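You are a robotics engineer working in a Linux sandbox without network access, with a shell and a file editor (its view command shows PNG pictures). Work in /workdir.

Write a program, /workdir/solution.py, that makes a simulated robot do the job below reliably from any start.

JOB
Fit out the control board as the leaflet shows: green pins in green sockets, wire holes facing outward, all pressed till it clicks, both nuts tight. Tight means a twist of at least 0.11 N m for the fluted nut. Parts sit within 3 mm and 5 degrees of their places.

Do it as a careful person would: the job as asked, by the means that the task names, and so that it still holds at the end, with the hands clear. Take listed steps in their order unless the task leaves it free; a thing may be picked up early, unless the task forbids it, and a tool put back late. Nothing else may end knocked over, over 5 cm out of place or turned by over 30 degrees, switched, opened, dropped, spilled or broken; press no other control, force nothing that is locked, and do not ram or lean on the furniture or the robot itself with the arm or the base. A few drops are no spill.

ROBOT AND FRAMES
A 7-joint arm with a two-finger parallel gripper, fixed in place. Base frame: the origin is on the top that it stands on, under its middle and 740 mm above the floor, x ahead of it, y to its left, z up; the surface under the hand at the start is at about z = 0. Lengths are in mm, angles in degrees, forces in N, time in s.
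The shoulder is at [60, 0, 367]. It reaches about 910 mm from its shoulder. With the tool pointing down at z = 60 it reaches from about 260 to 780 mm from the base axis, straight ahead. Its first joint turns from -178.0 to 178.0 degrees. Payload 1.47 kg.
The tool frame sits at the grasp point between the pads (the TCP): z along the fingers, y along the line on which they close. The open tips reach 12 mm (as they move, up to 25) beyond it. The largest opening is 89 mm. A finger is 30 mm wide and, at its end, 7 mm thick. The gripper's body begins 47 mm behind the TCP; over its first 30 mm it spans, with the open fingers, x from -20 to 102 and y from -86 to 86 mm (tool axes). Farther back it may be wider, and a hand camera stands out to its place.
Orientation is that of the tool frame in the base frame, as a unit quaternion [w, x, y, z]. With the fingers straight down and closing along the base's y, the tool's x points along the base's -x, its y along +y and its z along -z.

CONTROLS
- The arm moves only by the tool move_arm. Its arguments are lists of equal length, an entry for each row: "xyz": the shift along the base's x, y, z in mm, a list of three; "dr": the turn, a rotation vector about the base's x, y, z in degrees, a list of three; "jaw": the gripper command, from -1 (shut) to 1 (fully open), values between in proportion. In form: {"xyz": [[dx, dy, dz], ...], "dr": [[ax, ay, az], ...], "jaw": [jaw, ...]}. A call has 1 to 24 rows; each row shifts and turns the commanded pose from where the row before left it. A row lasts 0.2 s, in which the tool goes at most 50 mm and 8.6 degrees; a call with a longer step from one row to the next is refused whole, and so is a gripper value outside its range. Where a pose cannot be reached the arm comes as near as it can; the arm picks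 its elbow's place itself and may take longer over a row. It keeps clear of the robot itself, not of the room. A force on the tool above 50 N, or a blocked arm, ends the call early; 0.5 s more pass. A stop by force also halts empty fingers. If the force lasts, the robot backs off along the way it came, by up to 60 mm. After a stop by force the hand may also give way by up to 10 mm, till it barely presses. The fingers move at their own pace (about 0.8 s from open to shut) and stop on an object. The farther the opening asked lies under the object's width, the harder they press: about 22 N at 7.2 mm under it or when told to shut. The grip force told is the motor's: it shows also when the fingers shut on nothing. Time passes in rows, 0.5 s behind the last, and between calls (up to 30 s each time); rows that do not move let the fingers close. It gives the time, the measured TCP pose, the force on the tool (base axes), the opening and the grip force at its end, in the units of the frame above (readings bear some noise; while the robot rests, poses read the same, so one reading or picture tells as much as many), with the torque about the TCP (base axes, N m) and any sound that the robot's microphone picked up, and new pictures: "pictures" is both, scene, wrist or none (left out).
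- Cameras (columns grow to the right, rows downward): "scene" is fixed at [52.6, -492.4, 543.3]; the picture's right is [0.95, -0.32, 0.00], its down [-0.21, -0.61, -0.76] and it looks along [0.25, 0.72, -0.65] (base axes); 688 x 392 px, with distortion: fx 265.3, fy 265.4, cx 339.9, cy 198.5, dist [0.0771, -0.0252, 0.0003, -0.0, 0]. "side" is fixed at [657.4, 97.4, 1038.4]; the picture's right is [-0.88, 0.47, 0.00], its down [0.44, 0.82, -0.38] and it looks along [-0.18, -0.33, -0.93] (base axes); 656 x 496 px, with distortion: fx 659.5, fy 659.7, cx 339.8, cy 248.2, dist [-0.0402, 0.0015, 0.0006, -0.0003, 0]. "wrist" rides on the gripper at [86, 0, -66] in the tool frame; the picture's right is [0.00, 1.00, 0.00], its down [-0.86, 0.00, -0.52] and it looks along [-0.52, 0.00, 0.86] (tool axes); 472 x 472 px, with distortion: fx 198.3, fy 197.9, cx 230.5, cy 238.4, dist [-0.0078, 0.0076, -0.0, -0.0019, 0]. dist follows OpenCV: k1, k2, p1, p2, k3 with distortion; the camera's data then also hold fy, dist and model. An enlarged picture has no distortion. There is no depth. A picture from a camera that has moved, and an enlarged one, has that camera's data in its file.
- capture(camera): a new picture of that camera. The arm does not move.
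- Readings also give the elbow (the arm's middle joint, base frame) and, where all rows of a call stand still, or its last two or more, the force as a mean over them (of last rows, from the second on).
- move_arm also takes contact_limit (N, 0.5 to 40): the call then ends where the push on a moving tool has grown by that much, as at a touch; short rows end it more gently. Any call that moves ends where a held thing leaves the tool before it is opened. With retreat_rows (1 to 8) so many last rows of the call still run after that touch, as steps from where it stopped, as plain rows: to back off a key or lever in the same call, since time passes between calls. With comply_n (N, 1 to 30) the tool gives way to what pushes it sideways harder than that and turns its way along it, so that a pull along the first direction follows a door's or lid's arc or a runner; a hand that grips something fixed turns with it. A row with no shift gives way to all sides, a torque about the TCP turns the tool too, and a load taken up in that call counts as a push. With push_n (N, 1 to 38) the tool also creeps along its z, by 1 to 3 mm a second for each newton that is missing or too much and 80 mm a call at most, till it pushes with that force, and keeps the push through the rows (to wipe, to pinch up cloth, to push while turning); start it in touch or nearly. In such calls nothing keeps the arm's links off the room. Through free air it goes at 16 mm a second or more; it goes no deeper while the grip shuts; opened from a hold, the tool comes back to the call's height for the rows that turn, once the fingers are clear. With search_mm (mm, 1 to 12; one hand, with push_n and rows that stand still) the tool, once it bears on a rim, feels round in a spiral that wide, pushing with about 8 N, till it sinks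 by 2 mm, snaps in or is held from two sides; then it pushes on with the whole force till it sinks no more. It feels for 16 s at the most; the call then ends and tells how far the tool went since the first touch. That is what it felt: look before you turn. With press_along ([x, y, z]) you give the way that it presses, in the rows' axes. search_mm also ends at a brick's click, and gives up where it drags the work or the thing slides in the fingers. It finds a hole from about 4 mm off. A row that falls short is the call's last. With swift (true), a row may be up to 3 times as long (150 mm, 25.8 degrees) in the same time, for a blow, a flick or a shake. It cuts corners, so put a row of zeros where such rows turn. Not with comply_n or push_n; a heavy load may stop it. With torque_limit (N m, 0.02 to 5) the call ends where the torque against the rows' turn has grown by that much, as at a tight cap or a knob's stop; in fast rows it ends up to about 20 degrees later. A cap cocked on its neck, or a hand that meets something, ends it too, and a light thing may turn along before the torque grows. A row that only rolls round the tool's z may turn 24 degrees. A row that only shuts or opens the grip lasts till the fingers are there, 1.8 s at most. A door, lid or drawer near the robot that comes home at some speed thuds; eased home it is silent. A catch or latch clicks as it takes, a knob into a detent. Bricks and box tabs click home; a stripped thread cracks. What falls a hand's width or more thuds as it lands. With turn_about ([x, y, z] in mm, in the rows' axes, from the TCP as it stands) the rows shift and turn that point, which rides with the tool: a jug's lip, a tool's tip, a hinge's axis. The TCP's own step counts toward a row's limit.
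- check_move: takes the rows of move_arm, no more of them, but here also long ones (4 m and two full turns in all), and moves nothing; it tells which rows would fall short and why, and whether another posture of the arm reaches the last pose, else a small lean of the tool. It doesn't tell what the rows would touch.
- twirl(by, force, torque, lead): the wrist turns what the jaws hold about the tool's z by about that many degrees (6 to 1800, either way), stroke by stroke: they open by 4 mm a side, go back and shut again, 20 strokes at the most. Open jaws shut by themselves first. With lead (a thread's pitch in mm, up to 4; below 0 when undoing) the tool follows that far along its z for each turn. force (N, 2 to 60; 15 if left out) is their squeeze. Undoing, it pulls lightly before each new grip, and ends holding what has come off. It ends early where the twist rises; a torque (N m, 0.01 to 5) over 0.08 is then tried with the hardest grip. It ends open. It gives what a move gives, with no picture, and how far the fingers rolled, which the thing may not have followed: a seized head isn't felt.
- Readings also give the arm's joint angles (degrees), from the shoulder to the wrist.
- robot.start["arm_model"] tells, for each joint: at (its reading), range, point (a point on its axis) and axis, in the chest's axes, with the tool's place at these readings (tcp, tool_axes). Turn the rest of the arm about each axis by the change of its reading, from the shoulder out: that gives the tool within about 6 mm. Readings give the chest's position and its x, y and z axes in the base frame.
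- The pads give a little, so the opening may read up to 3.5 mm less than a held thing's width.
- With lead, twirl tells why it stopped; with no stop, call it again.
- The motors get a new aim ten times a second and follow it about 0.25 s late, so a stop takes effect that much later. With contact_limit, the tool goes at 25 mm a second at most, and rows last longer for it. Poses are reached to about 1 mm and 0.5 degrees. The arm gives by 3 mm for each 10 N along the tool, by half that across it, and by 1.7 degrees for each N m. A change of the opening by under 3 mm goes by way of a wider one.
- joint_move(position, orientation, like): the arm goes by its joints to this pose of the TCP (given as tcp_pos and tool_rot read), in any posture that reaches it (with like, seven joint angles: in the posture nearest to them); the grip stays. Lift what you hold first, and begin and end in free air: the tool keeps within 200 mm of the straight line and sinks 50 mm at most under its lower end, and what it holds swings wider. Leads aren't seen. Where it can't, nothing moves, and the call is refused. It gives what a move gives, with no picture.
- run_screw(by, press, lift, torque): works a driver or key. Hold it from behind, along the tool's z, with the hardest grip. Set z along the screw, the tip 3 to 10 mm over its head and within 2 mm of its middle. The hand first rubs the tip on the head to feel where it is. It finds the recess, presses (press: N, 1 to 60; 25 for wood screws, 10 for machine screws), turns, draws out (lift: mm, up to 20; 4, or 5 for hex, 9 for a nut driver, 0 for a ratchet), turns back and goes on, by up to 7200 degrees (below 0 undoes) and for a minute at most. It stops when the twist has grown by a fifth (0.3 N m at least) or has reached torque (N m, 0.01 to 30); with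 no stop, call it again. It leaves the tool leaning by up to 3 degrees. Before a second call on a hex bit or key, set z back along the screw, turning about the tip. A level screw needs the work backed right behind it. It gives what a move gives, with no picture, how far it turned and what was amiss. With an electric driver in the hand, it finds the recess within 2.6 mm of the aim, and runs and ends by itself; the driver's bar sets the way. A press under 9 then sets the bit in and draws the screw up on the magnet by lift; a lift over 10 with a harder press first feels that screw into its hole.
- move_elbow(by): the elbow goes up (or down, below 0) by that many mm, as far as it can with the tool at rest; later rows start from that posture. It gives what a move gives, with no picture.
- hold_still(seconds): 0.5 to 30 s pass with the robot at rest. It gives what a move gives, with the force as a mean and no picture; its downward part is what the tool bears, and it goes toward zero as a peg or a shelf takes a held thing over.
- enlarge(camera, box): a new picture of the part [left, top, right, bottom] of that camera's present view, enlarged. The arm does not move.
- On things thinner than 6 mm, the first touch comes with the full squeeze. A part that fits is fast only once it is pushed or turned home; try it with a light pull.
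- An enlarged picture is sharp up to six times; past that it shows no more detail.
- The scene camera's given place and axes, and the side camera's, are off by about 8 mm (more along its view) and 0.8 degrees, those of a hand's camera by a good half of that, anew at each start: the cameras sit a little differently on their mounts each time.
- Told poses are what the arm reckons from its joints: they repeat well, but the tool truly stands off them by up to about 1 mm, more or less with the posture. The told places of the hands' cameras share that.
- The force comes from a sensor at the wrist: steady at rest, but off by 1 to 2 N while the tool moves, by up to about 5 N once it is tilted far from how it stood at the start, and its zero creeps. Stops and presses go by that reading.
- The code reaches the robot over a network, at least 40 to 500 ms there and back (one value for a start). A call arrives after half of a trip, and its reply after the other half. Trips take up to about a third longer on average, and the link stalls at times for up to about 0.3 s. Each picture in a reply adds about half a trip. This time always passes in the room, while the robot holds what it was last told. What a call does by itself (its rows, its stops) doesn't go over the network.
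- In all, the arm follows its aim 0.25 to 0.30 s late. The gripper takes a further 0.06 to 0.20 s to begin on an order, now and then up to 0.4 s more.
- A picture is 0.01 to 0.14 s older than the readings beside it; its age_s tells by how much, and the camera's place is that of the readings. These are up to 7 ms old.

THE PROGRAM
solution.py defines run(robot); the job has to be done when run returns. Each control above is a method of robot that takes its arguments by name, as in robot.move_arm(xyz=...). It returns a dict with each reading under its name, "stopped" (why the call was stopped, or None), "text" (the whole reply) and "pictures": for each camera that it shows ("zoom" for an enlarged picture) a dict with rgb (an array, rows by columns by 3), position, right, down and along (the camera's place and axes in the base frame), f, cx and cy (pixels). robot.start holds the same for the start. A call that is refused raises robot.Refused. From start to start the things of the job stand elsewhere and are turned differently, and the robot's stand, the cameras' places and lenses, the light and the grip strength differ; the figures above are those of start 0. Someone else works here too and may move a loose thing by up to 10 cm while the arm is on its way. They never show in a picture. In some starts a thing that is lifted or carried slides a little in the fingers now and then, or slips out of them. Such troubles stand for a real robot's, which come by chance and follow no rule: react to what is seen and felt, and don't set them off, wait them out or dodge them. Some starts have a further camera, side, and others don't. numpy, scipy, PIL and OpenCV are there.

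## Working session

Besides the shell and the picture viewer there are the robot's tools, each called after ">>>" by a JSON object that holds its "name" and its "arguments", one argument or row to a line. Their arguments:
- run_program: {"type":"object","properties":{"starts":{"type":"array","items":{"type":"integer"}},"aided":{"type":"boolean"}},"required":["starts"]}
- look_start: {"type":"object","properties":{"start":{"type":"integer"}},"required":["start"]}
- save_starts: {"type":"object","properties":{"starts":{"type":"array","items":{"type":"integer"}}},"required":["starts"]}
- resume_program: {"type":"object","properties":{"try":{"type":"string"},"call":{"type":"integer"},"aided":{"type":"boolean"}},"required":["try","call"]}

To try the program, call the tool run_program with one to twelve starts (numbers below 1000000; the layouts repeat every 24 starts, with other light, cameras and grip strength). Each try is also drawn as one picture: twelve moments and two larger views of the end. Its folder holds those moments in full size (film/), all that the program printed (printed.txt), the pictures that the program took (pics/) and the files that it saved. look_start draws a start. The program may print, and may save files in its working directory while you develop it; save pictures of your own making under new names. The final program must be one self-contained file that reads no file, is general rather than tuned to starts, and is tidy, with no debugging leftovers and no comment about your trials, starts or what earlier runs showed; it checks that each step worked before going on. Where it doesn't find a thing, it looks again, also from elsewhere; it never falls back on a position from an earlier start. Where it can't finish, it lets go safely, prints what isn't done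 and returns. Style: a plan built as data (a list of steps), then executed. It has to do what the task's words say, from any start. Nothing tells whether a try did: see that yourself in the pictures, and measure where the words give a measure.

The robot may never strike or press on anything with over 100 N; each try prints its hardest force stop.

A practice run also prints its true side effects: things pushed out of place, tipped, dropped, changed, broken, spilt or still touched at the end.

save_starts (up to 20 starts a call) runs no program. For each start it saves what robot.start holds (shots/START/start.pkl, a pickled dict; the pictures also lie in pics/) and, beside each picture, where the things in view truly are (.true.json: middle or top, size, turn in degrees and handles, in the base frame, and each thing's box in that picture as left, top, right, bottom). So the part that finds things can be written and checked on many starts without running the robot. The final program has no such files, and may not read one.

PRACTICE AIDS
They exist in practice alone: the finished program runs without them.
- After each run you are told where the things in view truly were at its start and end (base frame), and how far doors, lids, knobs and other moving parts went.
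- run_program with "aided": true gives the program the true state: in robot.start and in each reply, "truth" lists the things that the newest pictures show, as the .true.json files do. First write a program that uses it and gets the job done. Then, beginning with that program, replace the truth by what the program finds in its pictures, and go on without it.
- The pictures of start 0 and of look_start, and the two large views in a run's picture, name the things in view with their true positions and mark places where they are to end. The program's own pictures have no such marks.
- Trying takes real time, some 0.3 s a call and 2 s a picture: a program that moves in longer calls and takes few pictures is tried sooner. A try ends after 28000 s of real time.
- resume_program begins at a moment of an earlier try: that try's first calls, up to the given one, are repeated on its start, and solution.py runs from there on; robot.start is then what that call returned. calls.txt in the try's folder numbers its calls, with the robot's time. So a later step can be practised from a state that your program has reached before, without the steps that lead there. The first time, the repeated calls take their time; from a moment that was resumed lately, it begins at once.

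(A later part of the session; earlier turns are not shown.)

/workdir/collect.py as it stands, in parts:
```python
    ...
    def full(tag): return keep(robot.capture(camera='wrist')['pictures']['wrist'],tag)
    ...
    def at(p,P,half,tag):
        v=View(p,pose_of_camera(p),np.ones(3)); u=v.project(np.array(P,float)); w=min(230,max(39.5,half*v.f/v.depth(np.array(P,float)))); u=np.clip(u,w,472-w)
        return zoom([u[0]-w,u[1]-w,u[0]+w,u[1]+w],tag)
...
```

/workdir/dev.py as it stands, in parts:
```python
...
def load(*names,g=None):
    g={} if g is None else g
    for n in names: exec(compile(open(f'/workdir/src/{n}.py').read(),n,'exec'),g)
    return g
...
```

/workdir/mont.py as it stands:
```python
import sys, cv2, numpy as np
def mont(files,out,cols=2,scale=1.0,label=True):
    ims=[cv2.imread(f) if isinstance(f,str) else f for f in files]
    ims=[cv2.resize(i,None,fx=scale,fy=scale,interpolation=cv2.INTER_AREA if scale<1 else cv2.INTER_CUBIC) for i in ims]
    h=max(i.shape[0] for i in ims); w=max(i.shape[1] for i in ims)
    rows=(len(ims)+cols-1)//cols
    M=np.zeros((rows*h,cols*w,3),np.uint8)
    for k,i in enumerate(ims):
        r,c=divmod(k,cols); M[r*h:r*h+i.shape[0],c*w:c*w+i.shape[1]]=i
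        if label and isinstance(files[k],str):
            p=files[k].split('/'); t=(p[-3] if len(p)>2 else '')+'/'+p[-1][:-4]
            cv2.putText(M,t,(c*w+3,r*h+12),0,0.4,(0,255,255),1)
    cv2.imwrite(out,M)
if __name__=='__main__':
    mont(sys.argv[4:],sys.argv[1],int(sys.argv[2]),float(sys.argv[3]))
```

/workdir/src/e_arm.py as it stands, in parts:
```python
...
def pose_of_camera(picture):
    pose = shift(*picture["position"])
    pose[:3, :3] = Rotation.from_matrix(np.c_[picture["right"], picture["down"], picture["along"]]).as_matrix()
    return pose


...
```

View /workdir/tmp/a.png

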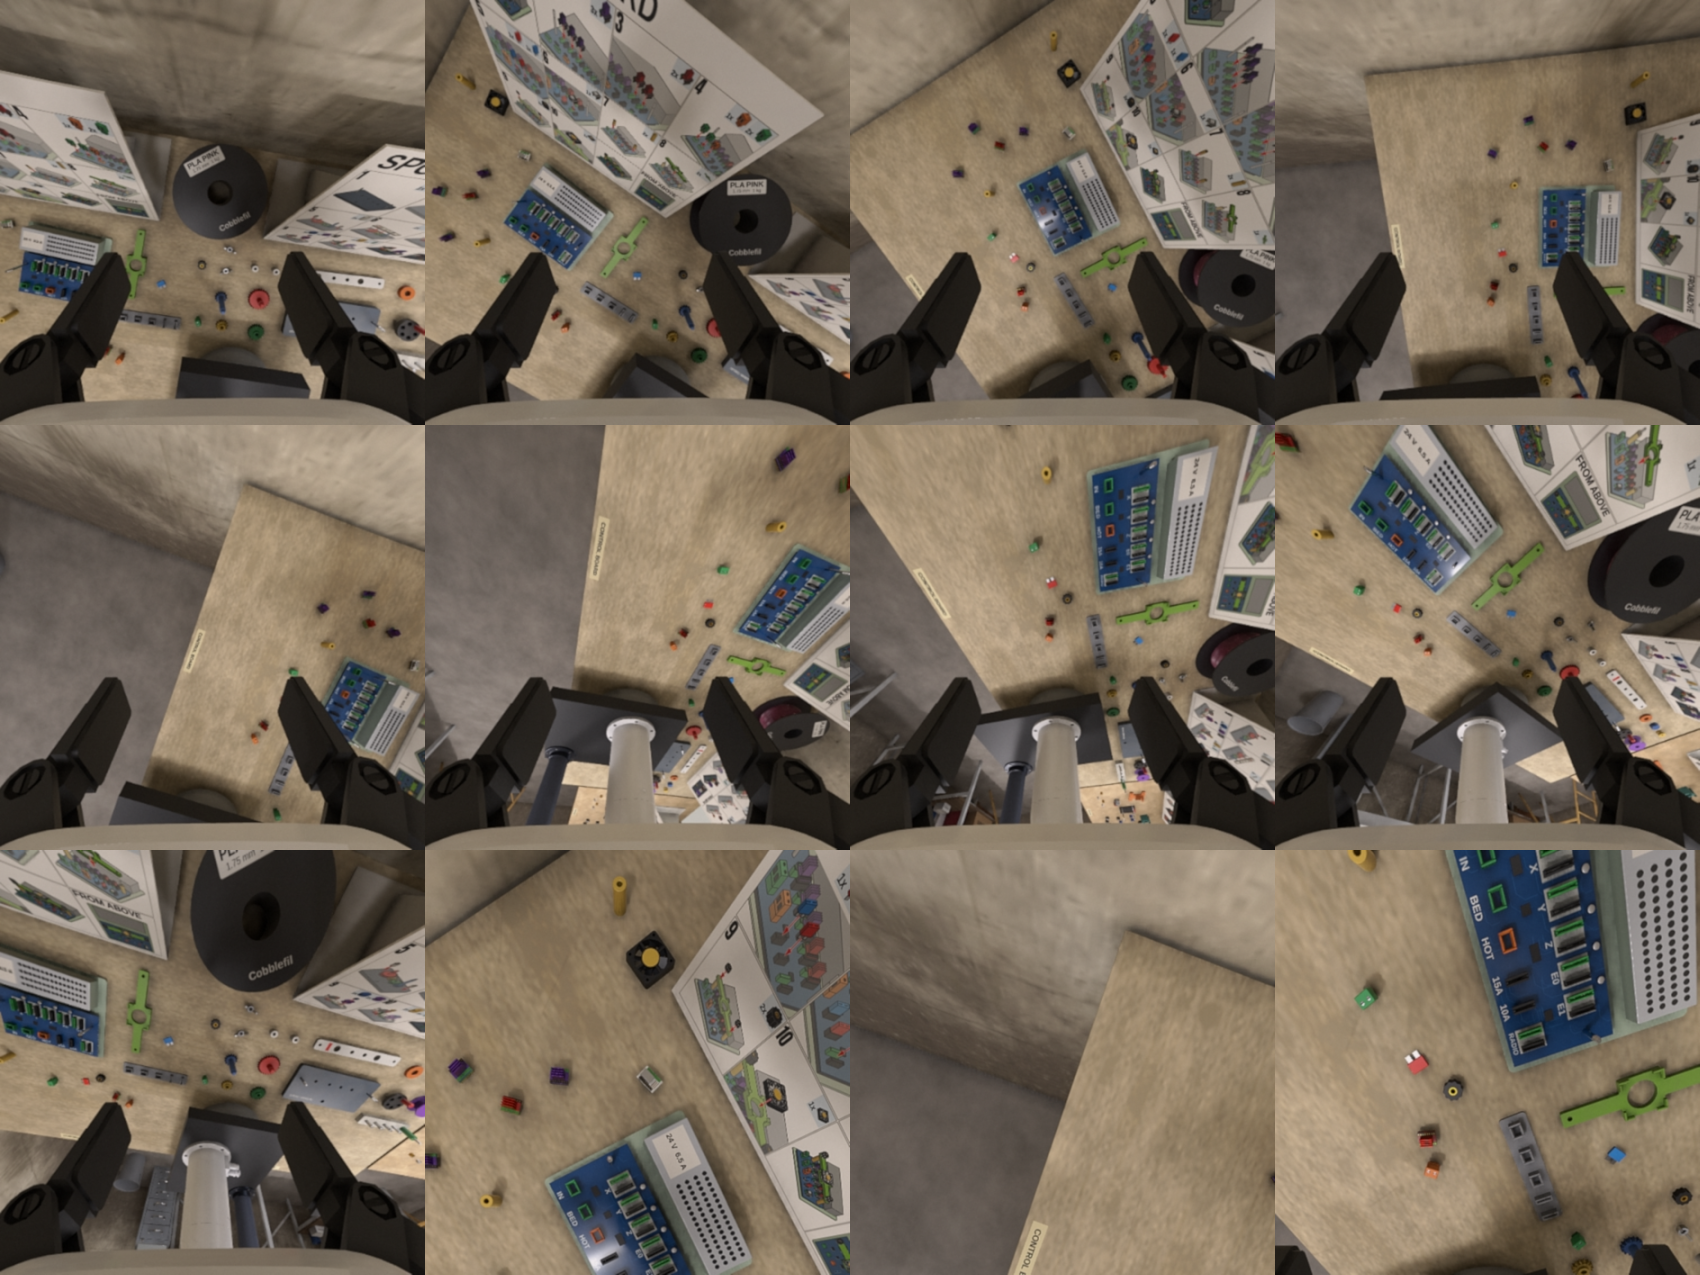

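>>> {"name": "run_program", "arguments": {
  "starts": [1,2,3,4,5,6,7,8,9,10,11],
  "aided": true
}}

```text
start 1: the program ran to its end; ended at 65 s after 102 calls; force stops 0; side effects: none; picture: runs/010_start1/film.png
truly, at the start (base frame, mm): control board middle [497.0, -333.0, 31.0], turned 177.0 degrees; tall spacer middle [660.0, -336.0, 16.0], turned 76.0 degrees; tall spacer middle [612.0, -101.0, 16.0], turned -170.0 degrees; fan bracket middle [337.0, -342.0, 7.0], turned -93.0 degrees; axis driver middle [647.0, -267.0, 11.0], turned 148.0 degrees; axis driver middle [741.0, -359.0, 11.0], turned -122.0 degrees; axis driver middle [637.0, -186.0, 11.0], turned 101.0 degrees; extruder driver middle [699.0, -156.0, 11.0], turned 7.0 degrees; extruder driver middle [658.0, -47.0, 11.0], turned -164.0 degrees; radio module middle [724.0, -287.0, 7.0], turned -161.0 degrees; terminal block middle [207.0, -251.0, 12.0], turned -122.0 degrees; terminal block middle [393.0, -160.0, 12.0], turned 118.0 degrees; terminal block middle [588.0, -147.0, 12.0], turned 119.0 degrees; flat fuse middle [363.0, -21.0, 3.0], turned -20.0 degrees; flat fuse middle [544.0, -172.0, 3.0], turned -106.0 degrees; fluted nut middle [156.0, -205.0, 6.0], turned 75.0 degrees
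truly, at the end (base frame, mm): control board middle [497.0, -333.0, 31.0], turned 177.0 degrees; tall spacer middle [660.0, -336.0, 16.0], turned 76.0 degrees; tall spacer middle [612.0, -101.0, 16.0], turned -170.0 degrees; fan bracket middle [337.0, -342.0, 7.0], turned -93.0 degrees; axis driver middle [647.0, -267.0, 11.0], turned 148.0 degrees; axis driver middle [741.0, -359.0, 11.0], turned -122.0 degrees; axis driver middle [637.0, -186.0, 11.0], turned 101.0 degrees; extruder driver middle [699.0, -156.0, 11.0], turned 7.0 degrees; extruder driver middle [658.0, -47.0, 11.0], turned -164.0 degrees; radio module middle [724.0, -287.0, 7.0], turned -161.0 degrees; terminal block middle [207.0, -251.0, 12.0], turned -122.0 degrees; terminal block middle [393.0, -160.0, 12.0], turned 118.0 degrees; terminal block middle [588.0, -147.0, 12.0], turned 119.0 degrees; flat fuse middle [363.0, -21.0, 3.0], turned -20.0 degrees; flat fuse middle [544.0, -172.0, 3.0], turned -106.0 degrees; fluted nut middle [156.0, -205.0, 6.0], turned 75.0 degrees

start 2: the program ran to its end; ended at 87 s after 102 calls; force stops 0; side effects: none; picture: runs/010_start2/film.png
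truly, at the start (base frame, mm): control board middle [278.0, 411.0, 31.0], turned -83.0 degrees; tall spacer middle [341.0, 698.0, 16.0], turned -126.0 degrees; tall spacer middle [343.0, 631.0, 16.0], turned 167.0 degrees; fan bracket middle [345.0, 235.0, 7.0], turned -2.0 degrees; axis driver middle [320.0, 753.0, 11.0], turned -112.0 degrees; axis driver middle [76.0, 521.0, 11.0], turned -86.0 degrees; axis driver middle [403.0, 553.0, 11.0], turned -44.0 degrees; extruder driver middle [315.0, 586.0, 11.0], turned 72.0 degrees; extruder driver middle [138.0, 585.0, 11.0], turned 111.0 degrees; radio module middle [190.0, 747.0, 7.0], turned 136.0 degrees; terminal block middle [292.0, 102.0, 12.0], turned -44.0 degrees; terminal block middle [64.0, 220.0, 12.0], turned -89.0 degrees; terminal block middle [272.0, 183.0, 12.0], turned 70.0 degrees; flat fuse middle [140.0, 503.0, 3.0], turned -97.0 degrees; flat fuse middle [102.0, 282.0, 3.0], turned 163.0 degrees; fluted nut middle [377.0, 67.0, 6.0], turned -72.0 degrees
truly, at the end (base frame, mm): control board middle [278.0, 411.0, 31.0], turned -83.0 degrees; tall spacer middle [341.0, 698.0, 16.0], turned -126.0 degrees; tall spacer middle [343.0, 631.0, 16.0], turned 167.0 degrees; fan bracket middle [345.0, 235.0, 7.0], turned -2.0 degrees; axis driver middle [320.0, 753.0, 11.0], turned -112.0 degrees; axis driver middle [76.0, 521.0, 11.0], turned -86.0 degrees; axis driver middle [403.0, 553.0, 11.0], turned -44.0 degrees; extruder driver middle [315.0, 586.0, 11.0], turned 72.0 degrees; extruder driver middle [138.0, 585.0, 11.0], turned 111.0 degrees; radio module middle [190.0, 747.0, 7.0], turned 136.0 degrees; terminal block middle [292.0, 102.0, 12.0], turned -44.0 degrees; terminal block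 middle [64.0, 220.0, 12.0], turned -89.0 degrees; terminal block middle [272.0, 183.0, 12.0], turned 70.0 degrees; flat fuse middle [140.0, 503.0, 3.0], turned -97.0 degrees; flat fuse middle [102.0, 282.0, 3.0], turned 163.0 degrees; fluted nut middle [377.0, 67.0, 6.0], turned -72.0 degrees

start 3: the program ran to its end; ended at 69 s after 102 calls; force stops 0; side effects: none; picture: runs/010_start3/film.png
truly, at the start (base frame, mm): control board middle [450.0, -263.0, 31.0], turned 180.0 degrees; tall spacer middle [745.0, -56.0, 16.0], turned -43.0 degrees; tall spacer middle [662.0, -25.0, 16.0], turned 107.0 degrees; fan bracket middle [285.0, -295.0, 7.0], turned -92.0 degrees; axis driver middle [389.0, -68.0, 11.0], turned -94.0 degrees; axis driver middle [577.0, -180.0, 11.0], turned -178.0 degrees; axis driver middle [577.0, -63.0, 11.0], turned 75.0 degrees; extruder driver middle [651.0, -303.0, 11.0], turned 71.0 degrees; extruder driver middle [496.0, -76.0, 11.0], turned 54.0 degrees; radio module middle [547.0, 41.0, 7.0], turned 166.0 degrees; terminal block middle [330.0, -310.0, 12.0], turned -88.0 degrees; terminal block middle [216.0, -327.0, 12.0], turned -118.0 degrees; terminal block middle [334.0, -49.0, 12.0], turned -90.0 degrees; flat fuse middle [289.0, -141.0, 5.0], turned -88.0 degrees; flat fuse middle [138.0, -333.0, 3.0], turned 139.0 degrees; fluted nut middle [266.0, -104.0, 6.0], turned 131.0 degrees
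truly, at the end (base frame, mm): control board middle [450.0, -263.0, 31.0], turned 180.0 degrees; tall spacer middle [745.0, -56.0, 16.0], turned -43.0 degrees; tall spacer middle [662.0, -25.0, 16.0], turned 107.0 degrees; fan bracket middle [285.0, -295.0, 7.0], turned -92.0 degrees; axis driver middle [389.0, -68.0, 11.0], turned -94.0 degrees; axis driver middle [577.0, -180.0, 11.0], turned -178.0 degrees; axis driver middle [577.0, -63.0, 11.0], turned 75.0 degrees; extruder driver middle [651.0, -303.0, 11.0], turned 71.0 degrees; extruder driver middle [496.0, -76.0, 11.0], turned 54.0 degrees; radio module middle [547.0, 41.0, 7.0], turned 166.0 degrees; terminal block middle [330.0, -310.0, 12.0], turned -88.0 degrees; terminal block middle [216.0, -327.0, 12.0], turned -118.0 degrees; terminal block middle [334.0, -49.0, 12.0], turned -90.0 degrees; flat fuse middle [289.0, -141.0, 5.0], turned -88.0 degrees; flat fuse middle [138.0, -333.0, 3.0], turned 139.0 degrees; fluted nut middle [266.0, -104.0, 6.0], turned 131.0 degrees

start 4: the program ran to its end; ended at 72 s after 102 calls; force stops 0; side effects: none; picture: runs/010_start4/film.png
truly, at the start (base frame, mm): control board middle [450.0, -263.0, 31.0], turned 180.0 degrees; tall spacer middle [522.0, -92.0, 16.0], turned 18.0 degrees; tall spacer middle [661.0, -312.0, 16.0], turned -108.0 degrees; fan bracket middle [303.0, -291.0, 7.0], turned -89.0 degrees; axis driver middle [542.0, -138.0, 11.0], turned 53.0 degrees; axis driver middle [619.0, -255.0, 11.0], turned 81.0 degrees; axis driver middle [461.0, -384.0, 11.0], turned 25.0 degrees; extruder driver middle [689.0, -181.0, 11.0], turned -78.0 degrees; extruder driver middle [624.0, -364.0, 11.0], turned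 -35.0 degrees; radio module middle [760.0, -198.0, 7.0], turned 105.0 degrees; terminal block middle [415.0, -112.0, 12.0], turned 104.0 degrees; terminal block middle [569.0, -101.0, 12.0], turned -28.0 degrees; terminal block middle [248.0, -103.0, 12.0], turned -6.0 degrees; flat fuse middle [478.0, -91.0, 3.0], turned -108.0 degrees; flat fuse middle [347.0, -112.0, 3.0], turned 67.0 degrees; fluted nut middle [217.0, -260.0, 6.0], turned -113.0 degrees
truly, at the end (base frame, mm): control board middle [450.0, -263.0, 31.0], turned 180.0 degrees; tall spacer middle [522.0, -92.0, 16.0], turned 18.0 degrees; tall spacer middle [661.0, -312.0, 16.0], turned -108.0 degrees; fan bracket middle [303.0, -291.0, 7.0], turned -89.0 degrees; axis driver middle [542.0, -138.0, 11.0], turned 53.0 degrees; axis driver middle [619.0, -255.0, 11.0], turned 81.0 degrees; axis driver middle [461.0, -384.0, 11.0], turned 25.0 degrees; extruder driver middle [689.0, -181.0, 11.0], turned -78.0 degrees; extruder driver middle [624.0, -364.0, 11.0], turned -35.0 degrees; radio module middle [760.0, -198.0, 7.0], turned 105.0 degrees; terminal block middle [415.0, -112.0, 12.0], turned 104.0 degrees; terminal block middle [569.0, -101.0, 12.0], turned -28.0 degrees; terminal block middle [248.0, -103.0, 12.0], turned -6.0 degrees; flat fuse middle [478.0, -91.0, 3.0], turned -108.0 degrees; flat fuse middle [347.0, -112.0, 3.0], turned 67.0 degrees; fluted nut middle [217.0, -260.0, 6.0], turned -113.0 degrees

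start 5: the program ran to its end; ended at 81 s after 102 calls; force stops 0; side effects: none; picture: runs/010_start5/film.png
truly, at the start (base frame, mm): control board middle [461.0, -259.0, 31.0], turned 179.0 degrees; tall spacer middle [671.0, -25.0, 16.0], turned -158.0 degrees; tall spacer middle [639.0, -364.0, 16.0], turned 37.0 degrees; fan bracket middle [285.0, -295.0, 7.0], turned -92.0 degrees; axis driver middle [646.0, -317.0, 11.0], turned 75.0 degrees; axis driver middle [552.0, -53.0, 11.0], turned 141.0 degrees; axis driver middle [675.0, -198.0, 11.0], turned 42.0 degrees; extruder driver middle [742.0, -64.0, 11.0], turned 129.0 degrees; extruder driver middle [599.0, -330.0, 11.0], turned 135.0 degrees; radio module middle [499.0, -120.0, 7.0], turned -88.0 degrees; terminal block middle [376.0, -97.0, 12.0], turned -110.0 degrees; terminal block middle [566.0, -143.0, 12.0], turned 131.0 degrees; terminal block middle [425.0, -121.0, 12.0], turned 20.0 degrees; flat fuse middle [239.0, -57.0, 3.0], turned 100.0 degrees; flat fuse middle [332.0, -213.0, 3.0], turned 26.0 degrees; fluted nut middle [448.0, -40.0, 6.0], turned 87.0 degrees
truly, at the end (base frame, mm): control board middle [461.0, -259.0, 31.0], turned 179.0 degrees; tall spacer middle [671.0, -25.0, 16.0], turned -158.0 degrees; tall spacer middle [639.0, -364.0, 16.0], turned 37.0 degrees; fan bracket middle [285.0, -295.0, 7.0], turned -92.0 degrees; axis driver middle [646.0, -317.0, 11.0], turned 75.0 degrees; axis driver middle [552.0, -53.0, 11.0], turned 141.0 degrees; axis driver middle [675.0, -198.0, 11.0], turned 42.0 degrees; extruder driver middle [742.0, -64.0, 11.0], turned 129.0 degrees; extruder driver middle [599.0, -330.0, 11.0], turned 135.0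 degrees; radio module middle [499.0, -120.0, 7.0], turned -88.0 degrees; terminal block middle [376.0, -97.0, 12.0], turned -110.0 degrees; terminal block middle [566.0, -143.0, 12.0], turned 131.0 degrees; terminal block middle [425.0, -121.0, 12.0], turned 20.0 degrees; flat fuse middle [239.0, -57.0, 3.0], turned 100.0 degrees; flat fuse middle [332.0, -213.0, 3.0], turned 26.0 degrees; fluted nut middle [448.0, -40.0, 6.0], turned 87.0 degrees

start 6: the program ran to its end; ended at 61 s after 102 calls; force stops 0; side effects: none; picture: runs/010_start6/film.png
truly, at the start (base frame, mm): control board middle [494.0, -307.0, 31.0], turned 178.0 degrees; tall spacer middle [715.0, -316.0, 16.0], turned 85.0 degrees; tall spacer middle [841.0, -284.0, 16.0], turned -43.0 degrees; fan bracket middle [344.0, -349.0, 7.0], turned -87.0 degrees; axis driver middle [644.0, -187.0, 11.0], turned 174.0 degrees; axis driver middle [766.0, -186.0, 11.0], turned 138.0 degrees; axis driver middle [813.0, -225.0, 11.0], turned 41.0 degrees; extruder driver middle [465.0, -177.0, 11.0], turned -6.0 degrees; extruder driver middle [415.0, -431.0, 11.0], turned -18.0 degrees; radio module middle [592.0, -172.0, 7.0], turned -44.0 degrees; terminal block middle [448.0, -109.0, 12.0], turned -145.0 degrees; terminal block middle [198.0, -263.0, 12.0], turned 97.0 degrees; terminal block middle [283.0, -247.0, 12.0], turned -172.0 degrees; flat fuse middle [215.0, -355.0, 3.0], turned -150.0 degrees; flat fuse middle [435.0, -62.0, 3.0], turned 100.0 degrees; fluted nut middle [294.0, -62.0, 6.0], turned -141.0 degrees
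truly, at the end (base frame, mm): control board middle [494.0, -307.0, 31.0], turned 178.0 degrees; tall spacer middle [715.0, -316.0, 16.0], turned 85.0 degrees; tall spacer middle [841.0, -284.0, 16.0], turned -43.0 degrees; fan bracket middle [344.0, -349.0, 7.0], turned -87.0 degrees; axis driver middle [644.0, -187.0, 11.0], turned 174.0 degrees; axis driver middle [766.0, -186.0, 11.0], turned 138.0 degrees; axis driver middle [813.0, -225.0, 11.0], turned 41.0 degrees; extruder driver middle [465.0, -177.0, 11.0], turned -6.0 degrees; extruder driver middle [415.0, -431.0, 11.0], turned -18.0 degrees; radio module middle [592.0, -172.0, 7.0], turned -44.0 degrees; terminal block middle [448.0, -109.0, 12.0], turned -145.0 degrees; terminal block middle [198.0, -263.0, 12.0], turned 97.0 degrees; terminal block middle [283.0, -247.0, 12.0], turned -172.0 degrees; flat fuse middle [215.0, -355.0, 3.0], turned -150.0 degrees; flat fuse middle [435.0, -62.0, 3.0], turned 100.0 degrees; fluted nut middle [294.0, -62.0, 6.0], turned -141.0 degrees

start 7: the program ran to its end; ended at 60 s after 102 calls; force stops 0; side effects: none; picture: runs/010_start7/film.png
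truly, at the start (base frame, mm): control board middle [436.0, -273.0, 31.0], turned -180.0 degrees; tall spacer middle [579.0, -349.0, 16.0], turned -8.0 degrees; tall spacer middle [425.0, -55.0, 16.0], turned -5.0 degrees; fan bracket middle [285.0, -295.0, 7.0], turned -92.0 degrees; axis driver middle [785.0, -280.0, 11.0], turned 22.0 degrees; axis driver middle [749.0, -443.0, 11.0], turned 107.0 degrees; axis driver middle [651.0, -20.0, 11.0], turned 139.0 degrees; extruder driver middle [576.0, -295.0, 11.0], turned 52.0 degrees; extruder driver middle [649.0, -155.0, 11.0], turned 70.0 degrees; radio module middle [677.0, -93.0, 7.0], turned 150.0 degrees; terminal block middle [375.0, -128.0, 12.0], turned 26.0 degrees; terminal block middle [195.0, -308.0, 12.0], turned 177.0 degrees; terminal block middle [111.0, -277.0, 12.0], turned -161.0 degrees; flat fuse middle [579.0, -135.0, 3.0], turned 106.0 degrees; flat fuse middle [292.0, -87.0, 3.0], turned -45.0 degrees; fluted nut middle [375.0, -64.0, 6.0], turned -121.0 degrees
truly, at the end (base frame, mm): control board middle [436.0, -273.0, 31.0], turned -180.0 degrees; tall spacer middle [579.0, -349.0, 16.0], turned -8.0 degrees; tall spacer middle [425.0, -55.0, 16.0], turned -5.0 degrees; fan bracket middle [285.0, -295.0, 7.0], turned -92.0 degrees; axis driver middle [785.0, -280.0, 11.0], turned 22.0 degrees; axis driver middle [749.0, -443.0, 11.0], turned 107.0 degrees; axis driver middle [651.0, -20.0, 11.0], turned 139.0 degrees; extruder driver middle [576.0, -295.0, 11.0], turned 52.0 degrees; extruder driver middle [649.0, -155.0, 11.0], turned 70.0 degrees; radio module middle [677.0, -93.0, 7.0], turned 150.0 degrees; terminal block middle [375.0, -128.0, 12.0], turned 26.0 degrees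; terminal block middle [195.0, -308.0, 12.0], turned 177.0 degrees; terminal block middle [111.0, -277.0, 12.0], turned -161.0 degrees; flat fuse middle [579.0, -135.0, 3.0], turned 106.0 degrees; flat fuse middle [292.0, -87.0, 3.0], turned -45.0 degrees; fluted nut middle [375.0, -64.0, 6.0], turned -121.0 degrees

start 8: the program ran to its end; ended at 67 s after 102 calls; force stops 0; side effects: none; picture: runs/010_start8/film.png
truly, at the start (base frame, mm): control board middle [513.0, -300.0, 31.0], turned 174.0 degrees; tall spacer middle [744.0, -369.0, 16.0], turned -163.0 degrees; tall spacer middle [830.0, -212.0, 16.0], turned 87.0 degrees; fan bracket middle [353.0, -327.0, 7.0], turned -92.0 degrees; axis driver middle [697.0, -230.0, 11.0], turned -52.0 degrees; axis driver middle [522.0, -72.0, 11.0], turned 119.0 degrees; axis driver middle [672.0, -363.0, 11.0], turned -159.0 degrees; extruder driver middle [480.0, -147.0, 11.0], turned -173.0 degrees; extruder driver middle [592.0, -141.0, 11.0], turned -85.0 degrees; radio module middle [688.0, -189.0, 7.0], turned -93.0 degrees; terminal block middle [417.0, -431.0, 12.0], turned 132.0 degrees; terminal block middle [216.0, -269.0, 12.0], turned -128.0 degrees; terminal block middle [169.0, -279.0, 12.0], turned -125.0 degrees; flat fuse middle [468.0, -80.0, 3.0], turned -1.0 degrees; flat fuse middle [345.0, -150.0, 3.0], turned 22.0 degrees; fluted nut middle [207.0, -326.0, 6.0], turned -38.0 degrees
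truly, at the end (base frame, mm): control board middle [513.0, -300.0, 31.0], turned 174.0 degrees; tall spacer middle [744.0, -369.0, 16.0], turned -163.0 degrees; tall spacer middle [830.0, -212.0, 16.0], turned 87.0 degrees; fan bracket middle [353.0, -327.0, 7.0], turned -92.0 degrees; axis driver middle [697.0, -230.0, 11.0], turned -52.0 degrees; axis driver middle [522.0, -72.0, 11.0], turned 119.0 degrees; axis driver middle [672.0, -363.0, 11.0], turned -159.0 degrees; extruder driver middle [480.0, -147.0, 11.0], turned -173.0 degrees; extruder driver middle [592.0, -141.0, 11.0], turned -85.0 degrees; radio module middle [688.0, -189.0, 7.0], turned -93.0 degrees; terminal block middle [417.0, -431.0, 12.0], turned 132.0 degrees; terminal block middle [216.0, -269.0, 12.0], turned -128.0 degrees; terminal block middle [169.0, -279.0, 12.0], turned -125.0 degrees; flat fuse middle [468.0, -80.0, 3.0], turned -1.0 degrees; flat fuse middle [345.0, -150.0, 3.0], turned 22.0 degrees; fluted nut middle [207.0, -326.0, 6.0], turned -38.0 degrees

start 9: the program ran to its end; ended at 91 s after 102 calls; force stops 0; side effects: none; picture: runs/010_start9/film.png
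truly, at the start (base frame, mm): control board middle [530.0, -293.0, 31.0], turned -175.0 degrees; tall spacer middle [779.0, -229.0, 16.0], turned -27.0 degrees; tall spacer middle [838.0, -204.0, 16.0], turned 121.0 degrees; fan bracket middle [380.0, -291.0, 7.0], turned -90.0 degrees; axis driver middle [453.0, -119.0, 11.0], turned -113.0 degrees; axis driver middle [684.0, -220.0, 11.0], turned -137.0 degrees; axis driver middle [596.0, 0.0, 11.0], turned -92.0 degrees; extruder driver middle [655.0, -78.0, 11.0], turned 147.0 degrees; extruder driver middle [680.0, -322.0, 11.0], turned -49.0 degrees; radio module middle [652.0, -157.0, 7.0], turned 125.0 degrees; terminal block middle [283.0, -263.0, 12.0], turned 93.0 degrees; terminal block middle [560.0, -38.0, 12.0], turned -161.0 degrees; terminal block middle [263.0, -209.0, 12.0], turned 93.0 degrees; flat fuse middle [437.0, -34.0, 3.0], turned 63.0 degrees; flat fuse middle [511.0, -77.0, 3.0], turned -147.0 degrees; fluted nut middle [443.0, -161.0, 6.0], turned -36.0 degrees
truly, at the end (base frame, mm): control board middle [530.0, -293.0, 31.0], turned -175.0 degrees; tall spacer middle [779.0, -229.0, 16.0], turned -27.0 degrees; tall spacer middle [838.0, -204.0, 16.0], turned 121.0 degrees; fan bracket middle [380.0, -291.0, 7.0], turned -90.0 degrees; axis driver middle [453.0, -119.0, 11.0], turned -113.0 degrees; axis driver middle [684.0, -220.0, 11.0], turned -137.0 degrees; axis driver middle [596.0, 0.0, 11.0], turned -92.0 degrees; extruder driver middle [655.0, -78.0, 11.0], turned 147.0 degrees; extruder driver middle [680.0, -322.0, 11.0], turned -49.0 degrees; radio module middle [652.0, -157.0, 7.0], turned 125.0 degrees; terminal block middle [283.0, -263.0, 12.0], turned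 93.0 degrees; terminal block middle [560.0, -38.0, 12.0], turned -161.0 degrees; terminal block middle [263.0, -209.0, 12.0], turned 93.0 degrees; flat fuse middle [437.0, -34.0, 3.0], turned 63.0 degrees; flat fuse middle [511.0, -77.0, 3.0], turned -147.0 degrees; fluted nut middle [443.0, -161.0, 6.0], turned -36.0 degrees

start 10: the program ran to its end; ended at 90 s after 102 calls; force stops 0; side effects: none; picture: runs/010_start10/film.png
truly, at the start (base frame, mm): control board middle [426.0, -285.0, 31.0], turned 173.0 degrees; tall spacer middle [372.0, -111.0, 16.0], turned -4.0 degrees; tall spacer middle [629.0, -353.0, 16.0], turned 21.0 degrees; fan bracket middle [251.0, -296.0, 7.0], turned -87.0 degrees; axis driver middle [738.0, -279.0, 11.0], turned 24.0 degrees; axis driver middle [405.0, -33.0, 11.0], turned 56.0 degrees; axis driver middle [585.0, -317.0, 11.0], turned -107.0 degrees; extruder driver middle [720.0, -212.0, 11.0], turned -123.0 degrees; extruder driver middle [237.0, -86.0, 11.0], turned -154.0 degrees; radio module middle [583.0, -131.0, 7.0], turned 1.0 degrees; terminal block middle [332.0, -150.0, 12.0], turned 147.0 degrees; terminal block middle [570.0, -226.0, 12.0], turned 104.0 degrees; terminal block middle [340.0, -112.0, 12.0], turned 11.0 degrees; flat fuse middle [166.0, -258.0, 3.0], turned 60.0 degrees; flat fuse middle [187.0, -59.0, 3.0], turned 138.0 degrees; fluted nut middle [538.0, -108.0, 6.0], turned -145.0 degrees
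truly, at the end (base frame, mm): control board middle [426.0, -285.0, 31.0], turned 173.0 degrees; tall spacer middle [372.0, -111.0, 16.0], turned -4.0 degrees; tall spacer middle [629.0, -353.0, 16.0], turned 21.0 degrees; fan bracket middle [251.0, -296.0, 7.0], turned -87.0 degrees; axis driver middle [738.0, -279.0, 11.0], turned 24.0 degrees; axis driver middle [405.0, -33.0, 11.0], turned 56.0 degrees; axis driver middle [585.0, -317.0, 11.0], turned -107.0 degrees; extruder driver middle [720.0, -212.0, 11.0], turned -123.0 degrees; extruder driver middle [237.0, -86.0, 11.0], turned -154.0 degrees; radio module middle [583.0, -131.0, 7.0], turned 1.0 degrees; terminal block middle [332.0, -150.0, 12.0], turned 147.0 degrees; terminal block middle [570.0, -226.0, 12.0], turned 104.0 degrees; terminal block middle [340.0, -112.0, 12.0], turned 11.0 degrees; flat fuse middle [166.0, -258.0, 3.0], turned 60.0 degrees; flat fuse middle [187.0, -59.0, 3.0], turned 138.0 degrees; fluted nut middle [538.0, -108.0, 6.0], turned -145.0 degrees

start 11: the program ran to its end; ended at 64 s after 102 calls; force stops 0; side effects: none; picture: runs/010_start11/film.png
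truly, at the start (base frame, mm): control board middle [524.0, -280.0, 31.0], turned -96.0 degrees; tall spacer middle [399.0, -336.0, 16.0], turned 45.0 degrees; tall spacer middle [804.0, -250.0, 16.0], turned 15.0 degrees; fan bracket middle [342.0, -282.0, 7.0], turned -90.0 degrees; axis driver middle [612.0, -140.0, 11.0], turned 5.0 degrees; axis driver middle [861.0, -177.0, 11.0], turned 73.0 degrees; axis driver middle [504.0, -41.0, 11.0], turned -29.0 degrees; extruder driver middle [653.0, -357.0, 11.0], turned -13.0 degrees; extruder driver middle [493.0, -121.0, 11.0], turned 109.0 degrees; radio module middle [685.0, -67.0, 7.0], turned -102.0 degrees; terminal block middle [423.0, -121.0, 12.0], turned -161.0 degrees; terminal block middle [283.0, -2.0, 12.0], turned 1.0 degrees; terminal block middle [393.0, -211.0, 12.0], turned 142.0 degrees; flat fuse middle [363.0, -93.0, 3.0], turned 109.0 degrees; flat fuse middle [169.0, -220.0, 3.0], turned -40.0 degrees; fluted nut middle [277.0, -211.0, 6.0], turned -101.0 degrees
truly, at the end (base frame, mm): control board middle [524.0, -280.0, 31.0], turned -96.0 degrees; tall spacer middle [399.0, -336.0, 16.0], turned 45.0 degrees; tall spacer middle [804.0, -250.0, 16.0], turned 15.0 degrees; fan bracket middle [342.0, -282.0, 7.0], turned -90.0 degrees; axis driver middle [612.0, -140.0, 11.0], turned 5.0 degrees; axis driver middle [861.0, -177.0, 11.0], turned 73.0 degrees; axis driver middle [504.0, -41.0, 11.0], turned -29.0 degrees; extruder driver middle [653.0, -357.0, 11.0], turned -13.0 degrees; extruder driver middle [493.0, -121.0, 11.0], turned 109.0 degrees; radio module middle [685.0, -67.0, 7.0], turned -102.0 degrees; terminal block middle [423.0, -121.0, 12.0], turned -161.0 degrees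; terminal block middle [283.0, -2.0, 12.0], turned 1.0 degrees; terminal block middle [393.0, -211.0, 12.0], turned 142.0 degrees; flat fuse middle [363.0, -93.0, 3.0], turned 109.0 degrees; flat fuse middle [169.0, -220.0, 3.0], turned -40.0 degrees; fluted nut middle [277.0, -211.0, 6.0], turned -101.0 degrees
```

```bash
cd /workdir && cat runs/010_start*/printed.txt | head; mkdir -p data; cp runs/009_start0/data.pkl data/0.pkl; for s in 1 2 3 4 5 6 7 8 9 10 11; do cp runs/010_start$s/data.pkl data/$s.pkl; done
cat > t_stereo.py <<'E'
from dev import *
import time,sys
globals().update(load('a_geom','b_colour','b_shape','c_models','d_vision','e_arm'))
def stereo(first,second):
    a,b=pose_of_camera(first),pose_of_camera(second)
    base=b[:3,3]-a[:3,3]; x=base/norm(base); z=a[:3,2]+b[:3,2]; y=np.cross(z,x); y/=norm(y); axes=np.c_[x,y,np.cross(x,y)]
    f=first['f']; N=128; W=472+N
    K=np.array([[f,0,236+N],[0,f,236],[0,0,1]])
    ims=[];ms=[]
    for p,T in((first,a),(second,b)):
        Kp=np.array([[p['f'],0,p['cx']],[0,p.get('fy',p['f']),p['cy']],[0,0,1]])
        maps=cv2.initUndistortRectifyMap(Kp,np.array(p['dist']),axes.T@T[:3,:3],K,(W,472),cv2.CV_32FC1)
        m=np.full((472,472),255,np.uint8); m[430:]=0
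        for s in (1,-1):
            cv2.fillPoly(m,[np.array([[231+s*dx,y] for dx,y in((70,270),(100,270),(245,365),(245,472),(110,472),(70,330))])],0)
        ims.append(cv2.remap(p['rgb'],*maps,cv2.INTER_LINEAR)); ms.append(cv2.erode(cv2.remap(m,*maps,cv2.INTER_NEAREST),np.ones((7,7)))>0)
    sg=cv2.StereoSGBM_create(0,N,5,P1=8*3*25,P2=32*3*25,disp12MaxDiff=1,uniquenessRatio=15,speckleWindowSize=150,speckleRange=1,mode=cv2.STEREO_SGBM_MODE_HH)
    d=sg.compute(*ims)/16.
    v,u=np.nonzero((d>8)&ms[0]); dd=d[v,u]; ok=ms[1][v,np.clip(u-np.round(dd).astype(int),0,W-1)]; v,u,dd=v[ok],u[ok],dd[ok]
    P=a[:3,3]+(np.c_[u-K[0,2],v-K[1,2],np.full(len(u),f)]*(norm(base)/dd)[:,None])@axes.T
    H=np.full(d.shape,np.nan); H[v,u]=P[:,2]
    return P,H,ims[0]
if __name__=='__main__':
    ims=[]
    for s in map(int,sys.argv[1:]):
        out,truth,st=pickle.load(open(f'data/{s}.pkl','rb'))
        S=[p for p in out if p['tag'][0].startswith('stereo')]
        t=time.time(); R=[stereo(S[i],S[i+1]) for i in range(0,len(S),2)]; print(time.time()-t)
        P=np.concatenate([r[0] for r in R])
        G=np.full((400,400),-50.); ij=((P[:,:2]-[-300,-800])/4).astype(int); ok=((ij>=0)&(ij<400)).all(1); np.maximum.at(G,(ij[ok,1],ij[ok,0]),P[ok,2])
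        col=lambda H:np.where(np.isnan(H)[...,None],0,cv2.applyColorMap(np.clip(np.nan_to_num(H+50)/400*255,0,255).astype(np.uint8),cv2.COLORMAP_TURBO))
        ims+=[col(G[::-1]),col(R[1][1])[:,128:],col(R[7][1])[:,128:]]
        for r in R: z=r[0][:,2]; print(np.percentile(z[abs(z)<25],[5,50,95]),end=' ')
    mont(ims,'tmp/a.png',3,1.0)
E
python3 t_stereo.py 0 5 10
```

```text
1.1156747341156006
[ 0.57  9.77 20.42] [-0.76  9.52 18.66] [ 1.16  6.73 17.9 ] [ 3.38  9.05 18.72] [-2.3   4.26 15.65] [-2.78  1.77 15.47] [-2.28  2.93 19.09] [-6.94  1.2  20.48] [-4.41  4.25 20.35] 1.1153724193572998
[-7.61  7.27 20.05] [-9.31  1.24 18.55] [-2.46  4.42 17.73] [ 0.44  6.95 19.33] [-0.26  5.81 17.22] [-0.89  3.66 20.9 ] [-4.71  0.4  19.83] [-6.5   0.96 18.32] [-6.08  2.6  18.72] 1.0807216167449951
[ 1.34  9.49 19.56] [ 5.9  12.63 20.88] [ 2.63  8.77 18.69] [ 2.69  8.   18.79] [ 4.12  9.67 16.95] [-1.14  2.66 20.1 ] [-1.58  2.26 18.81] [-0.32  6.27 21.81] [-2.82  5.18 20.78] 
```

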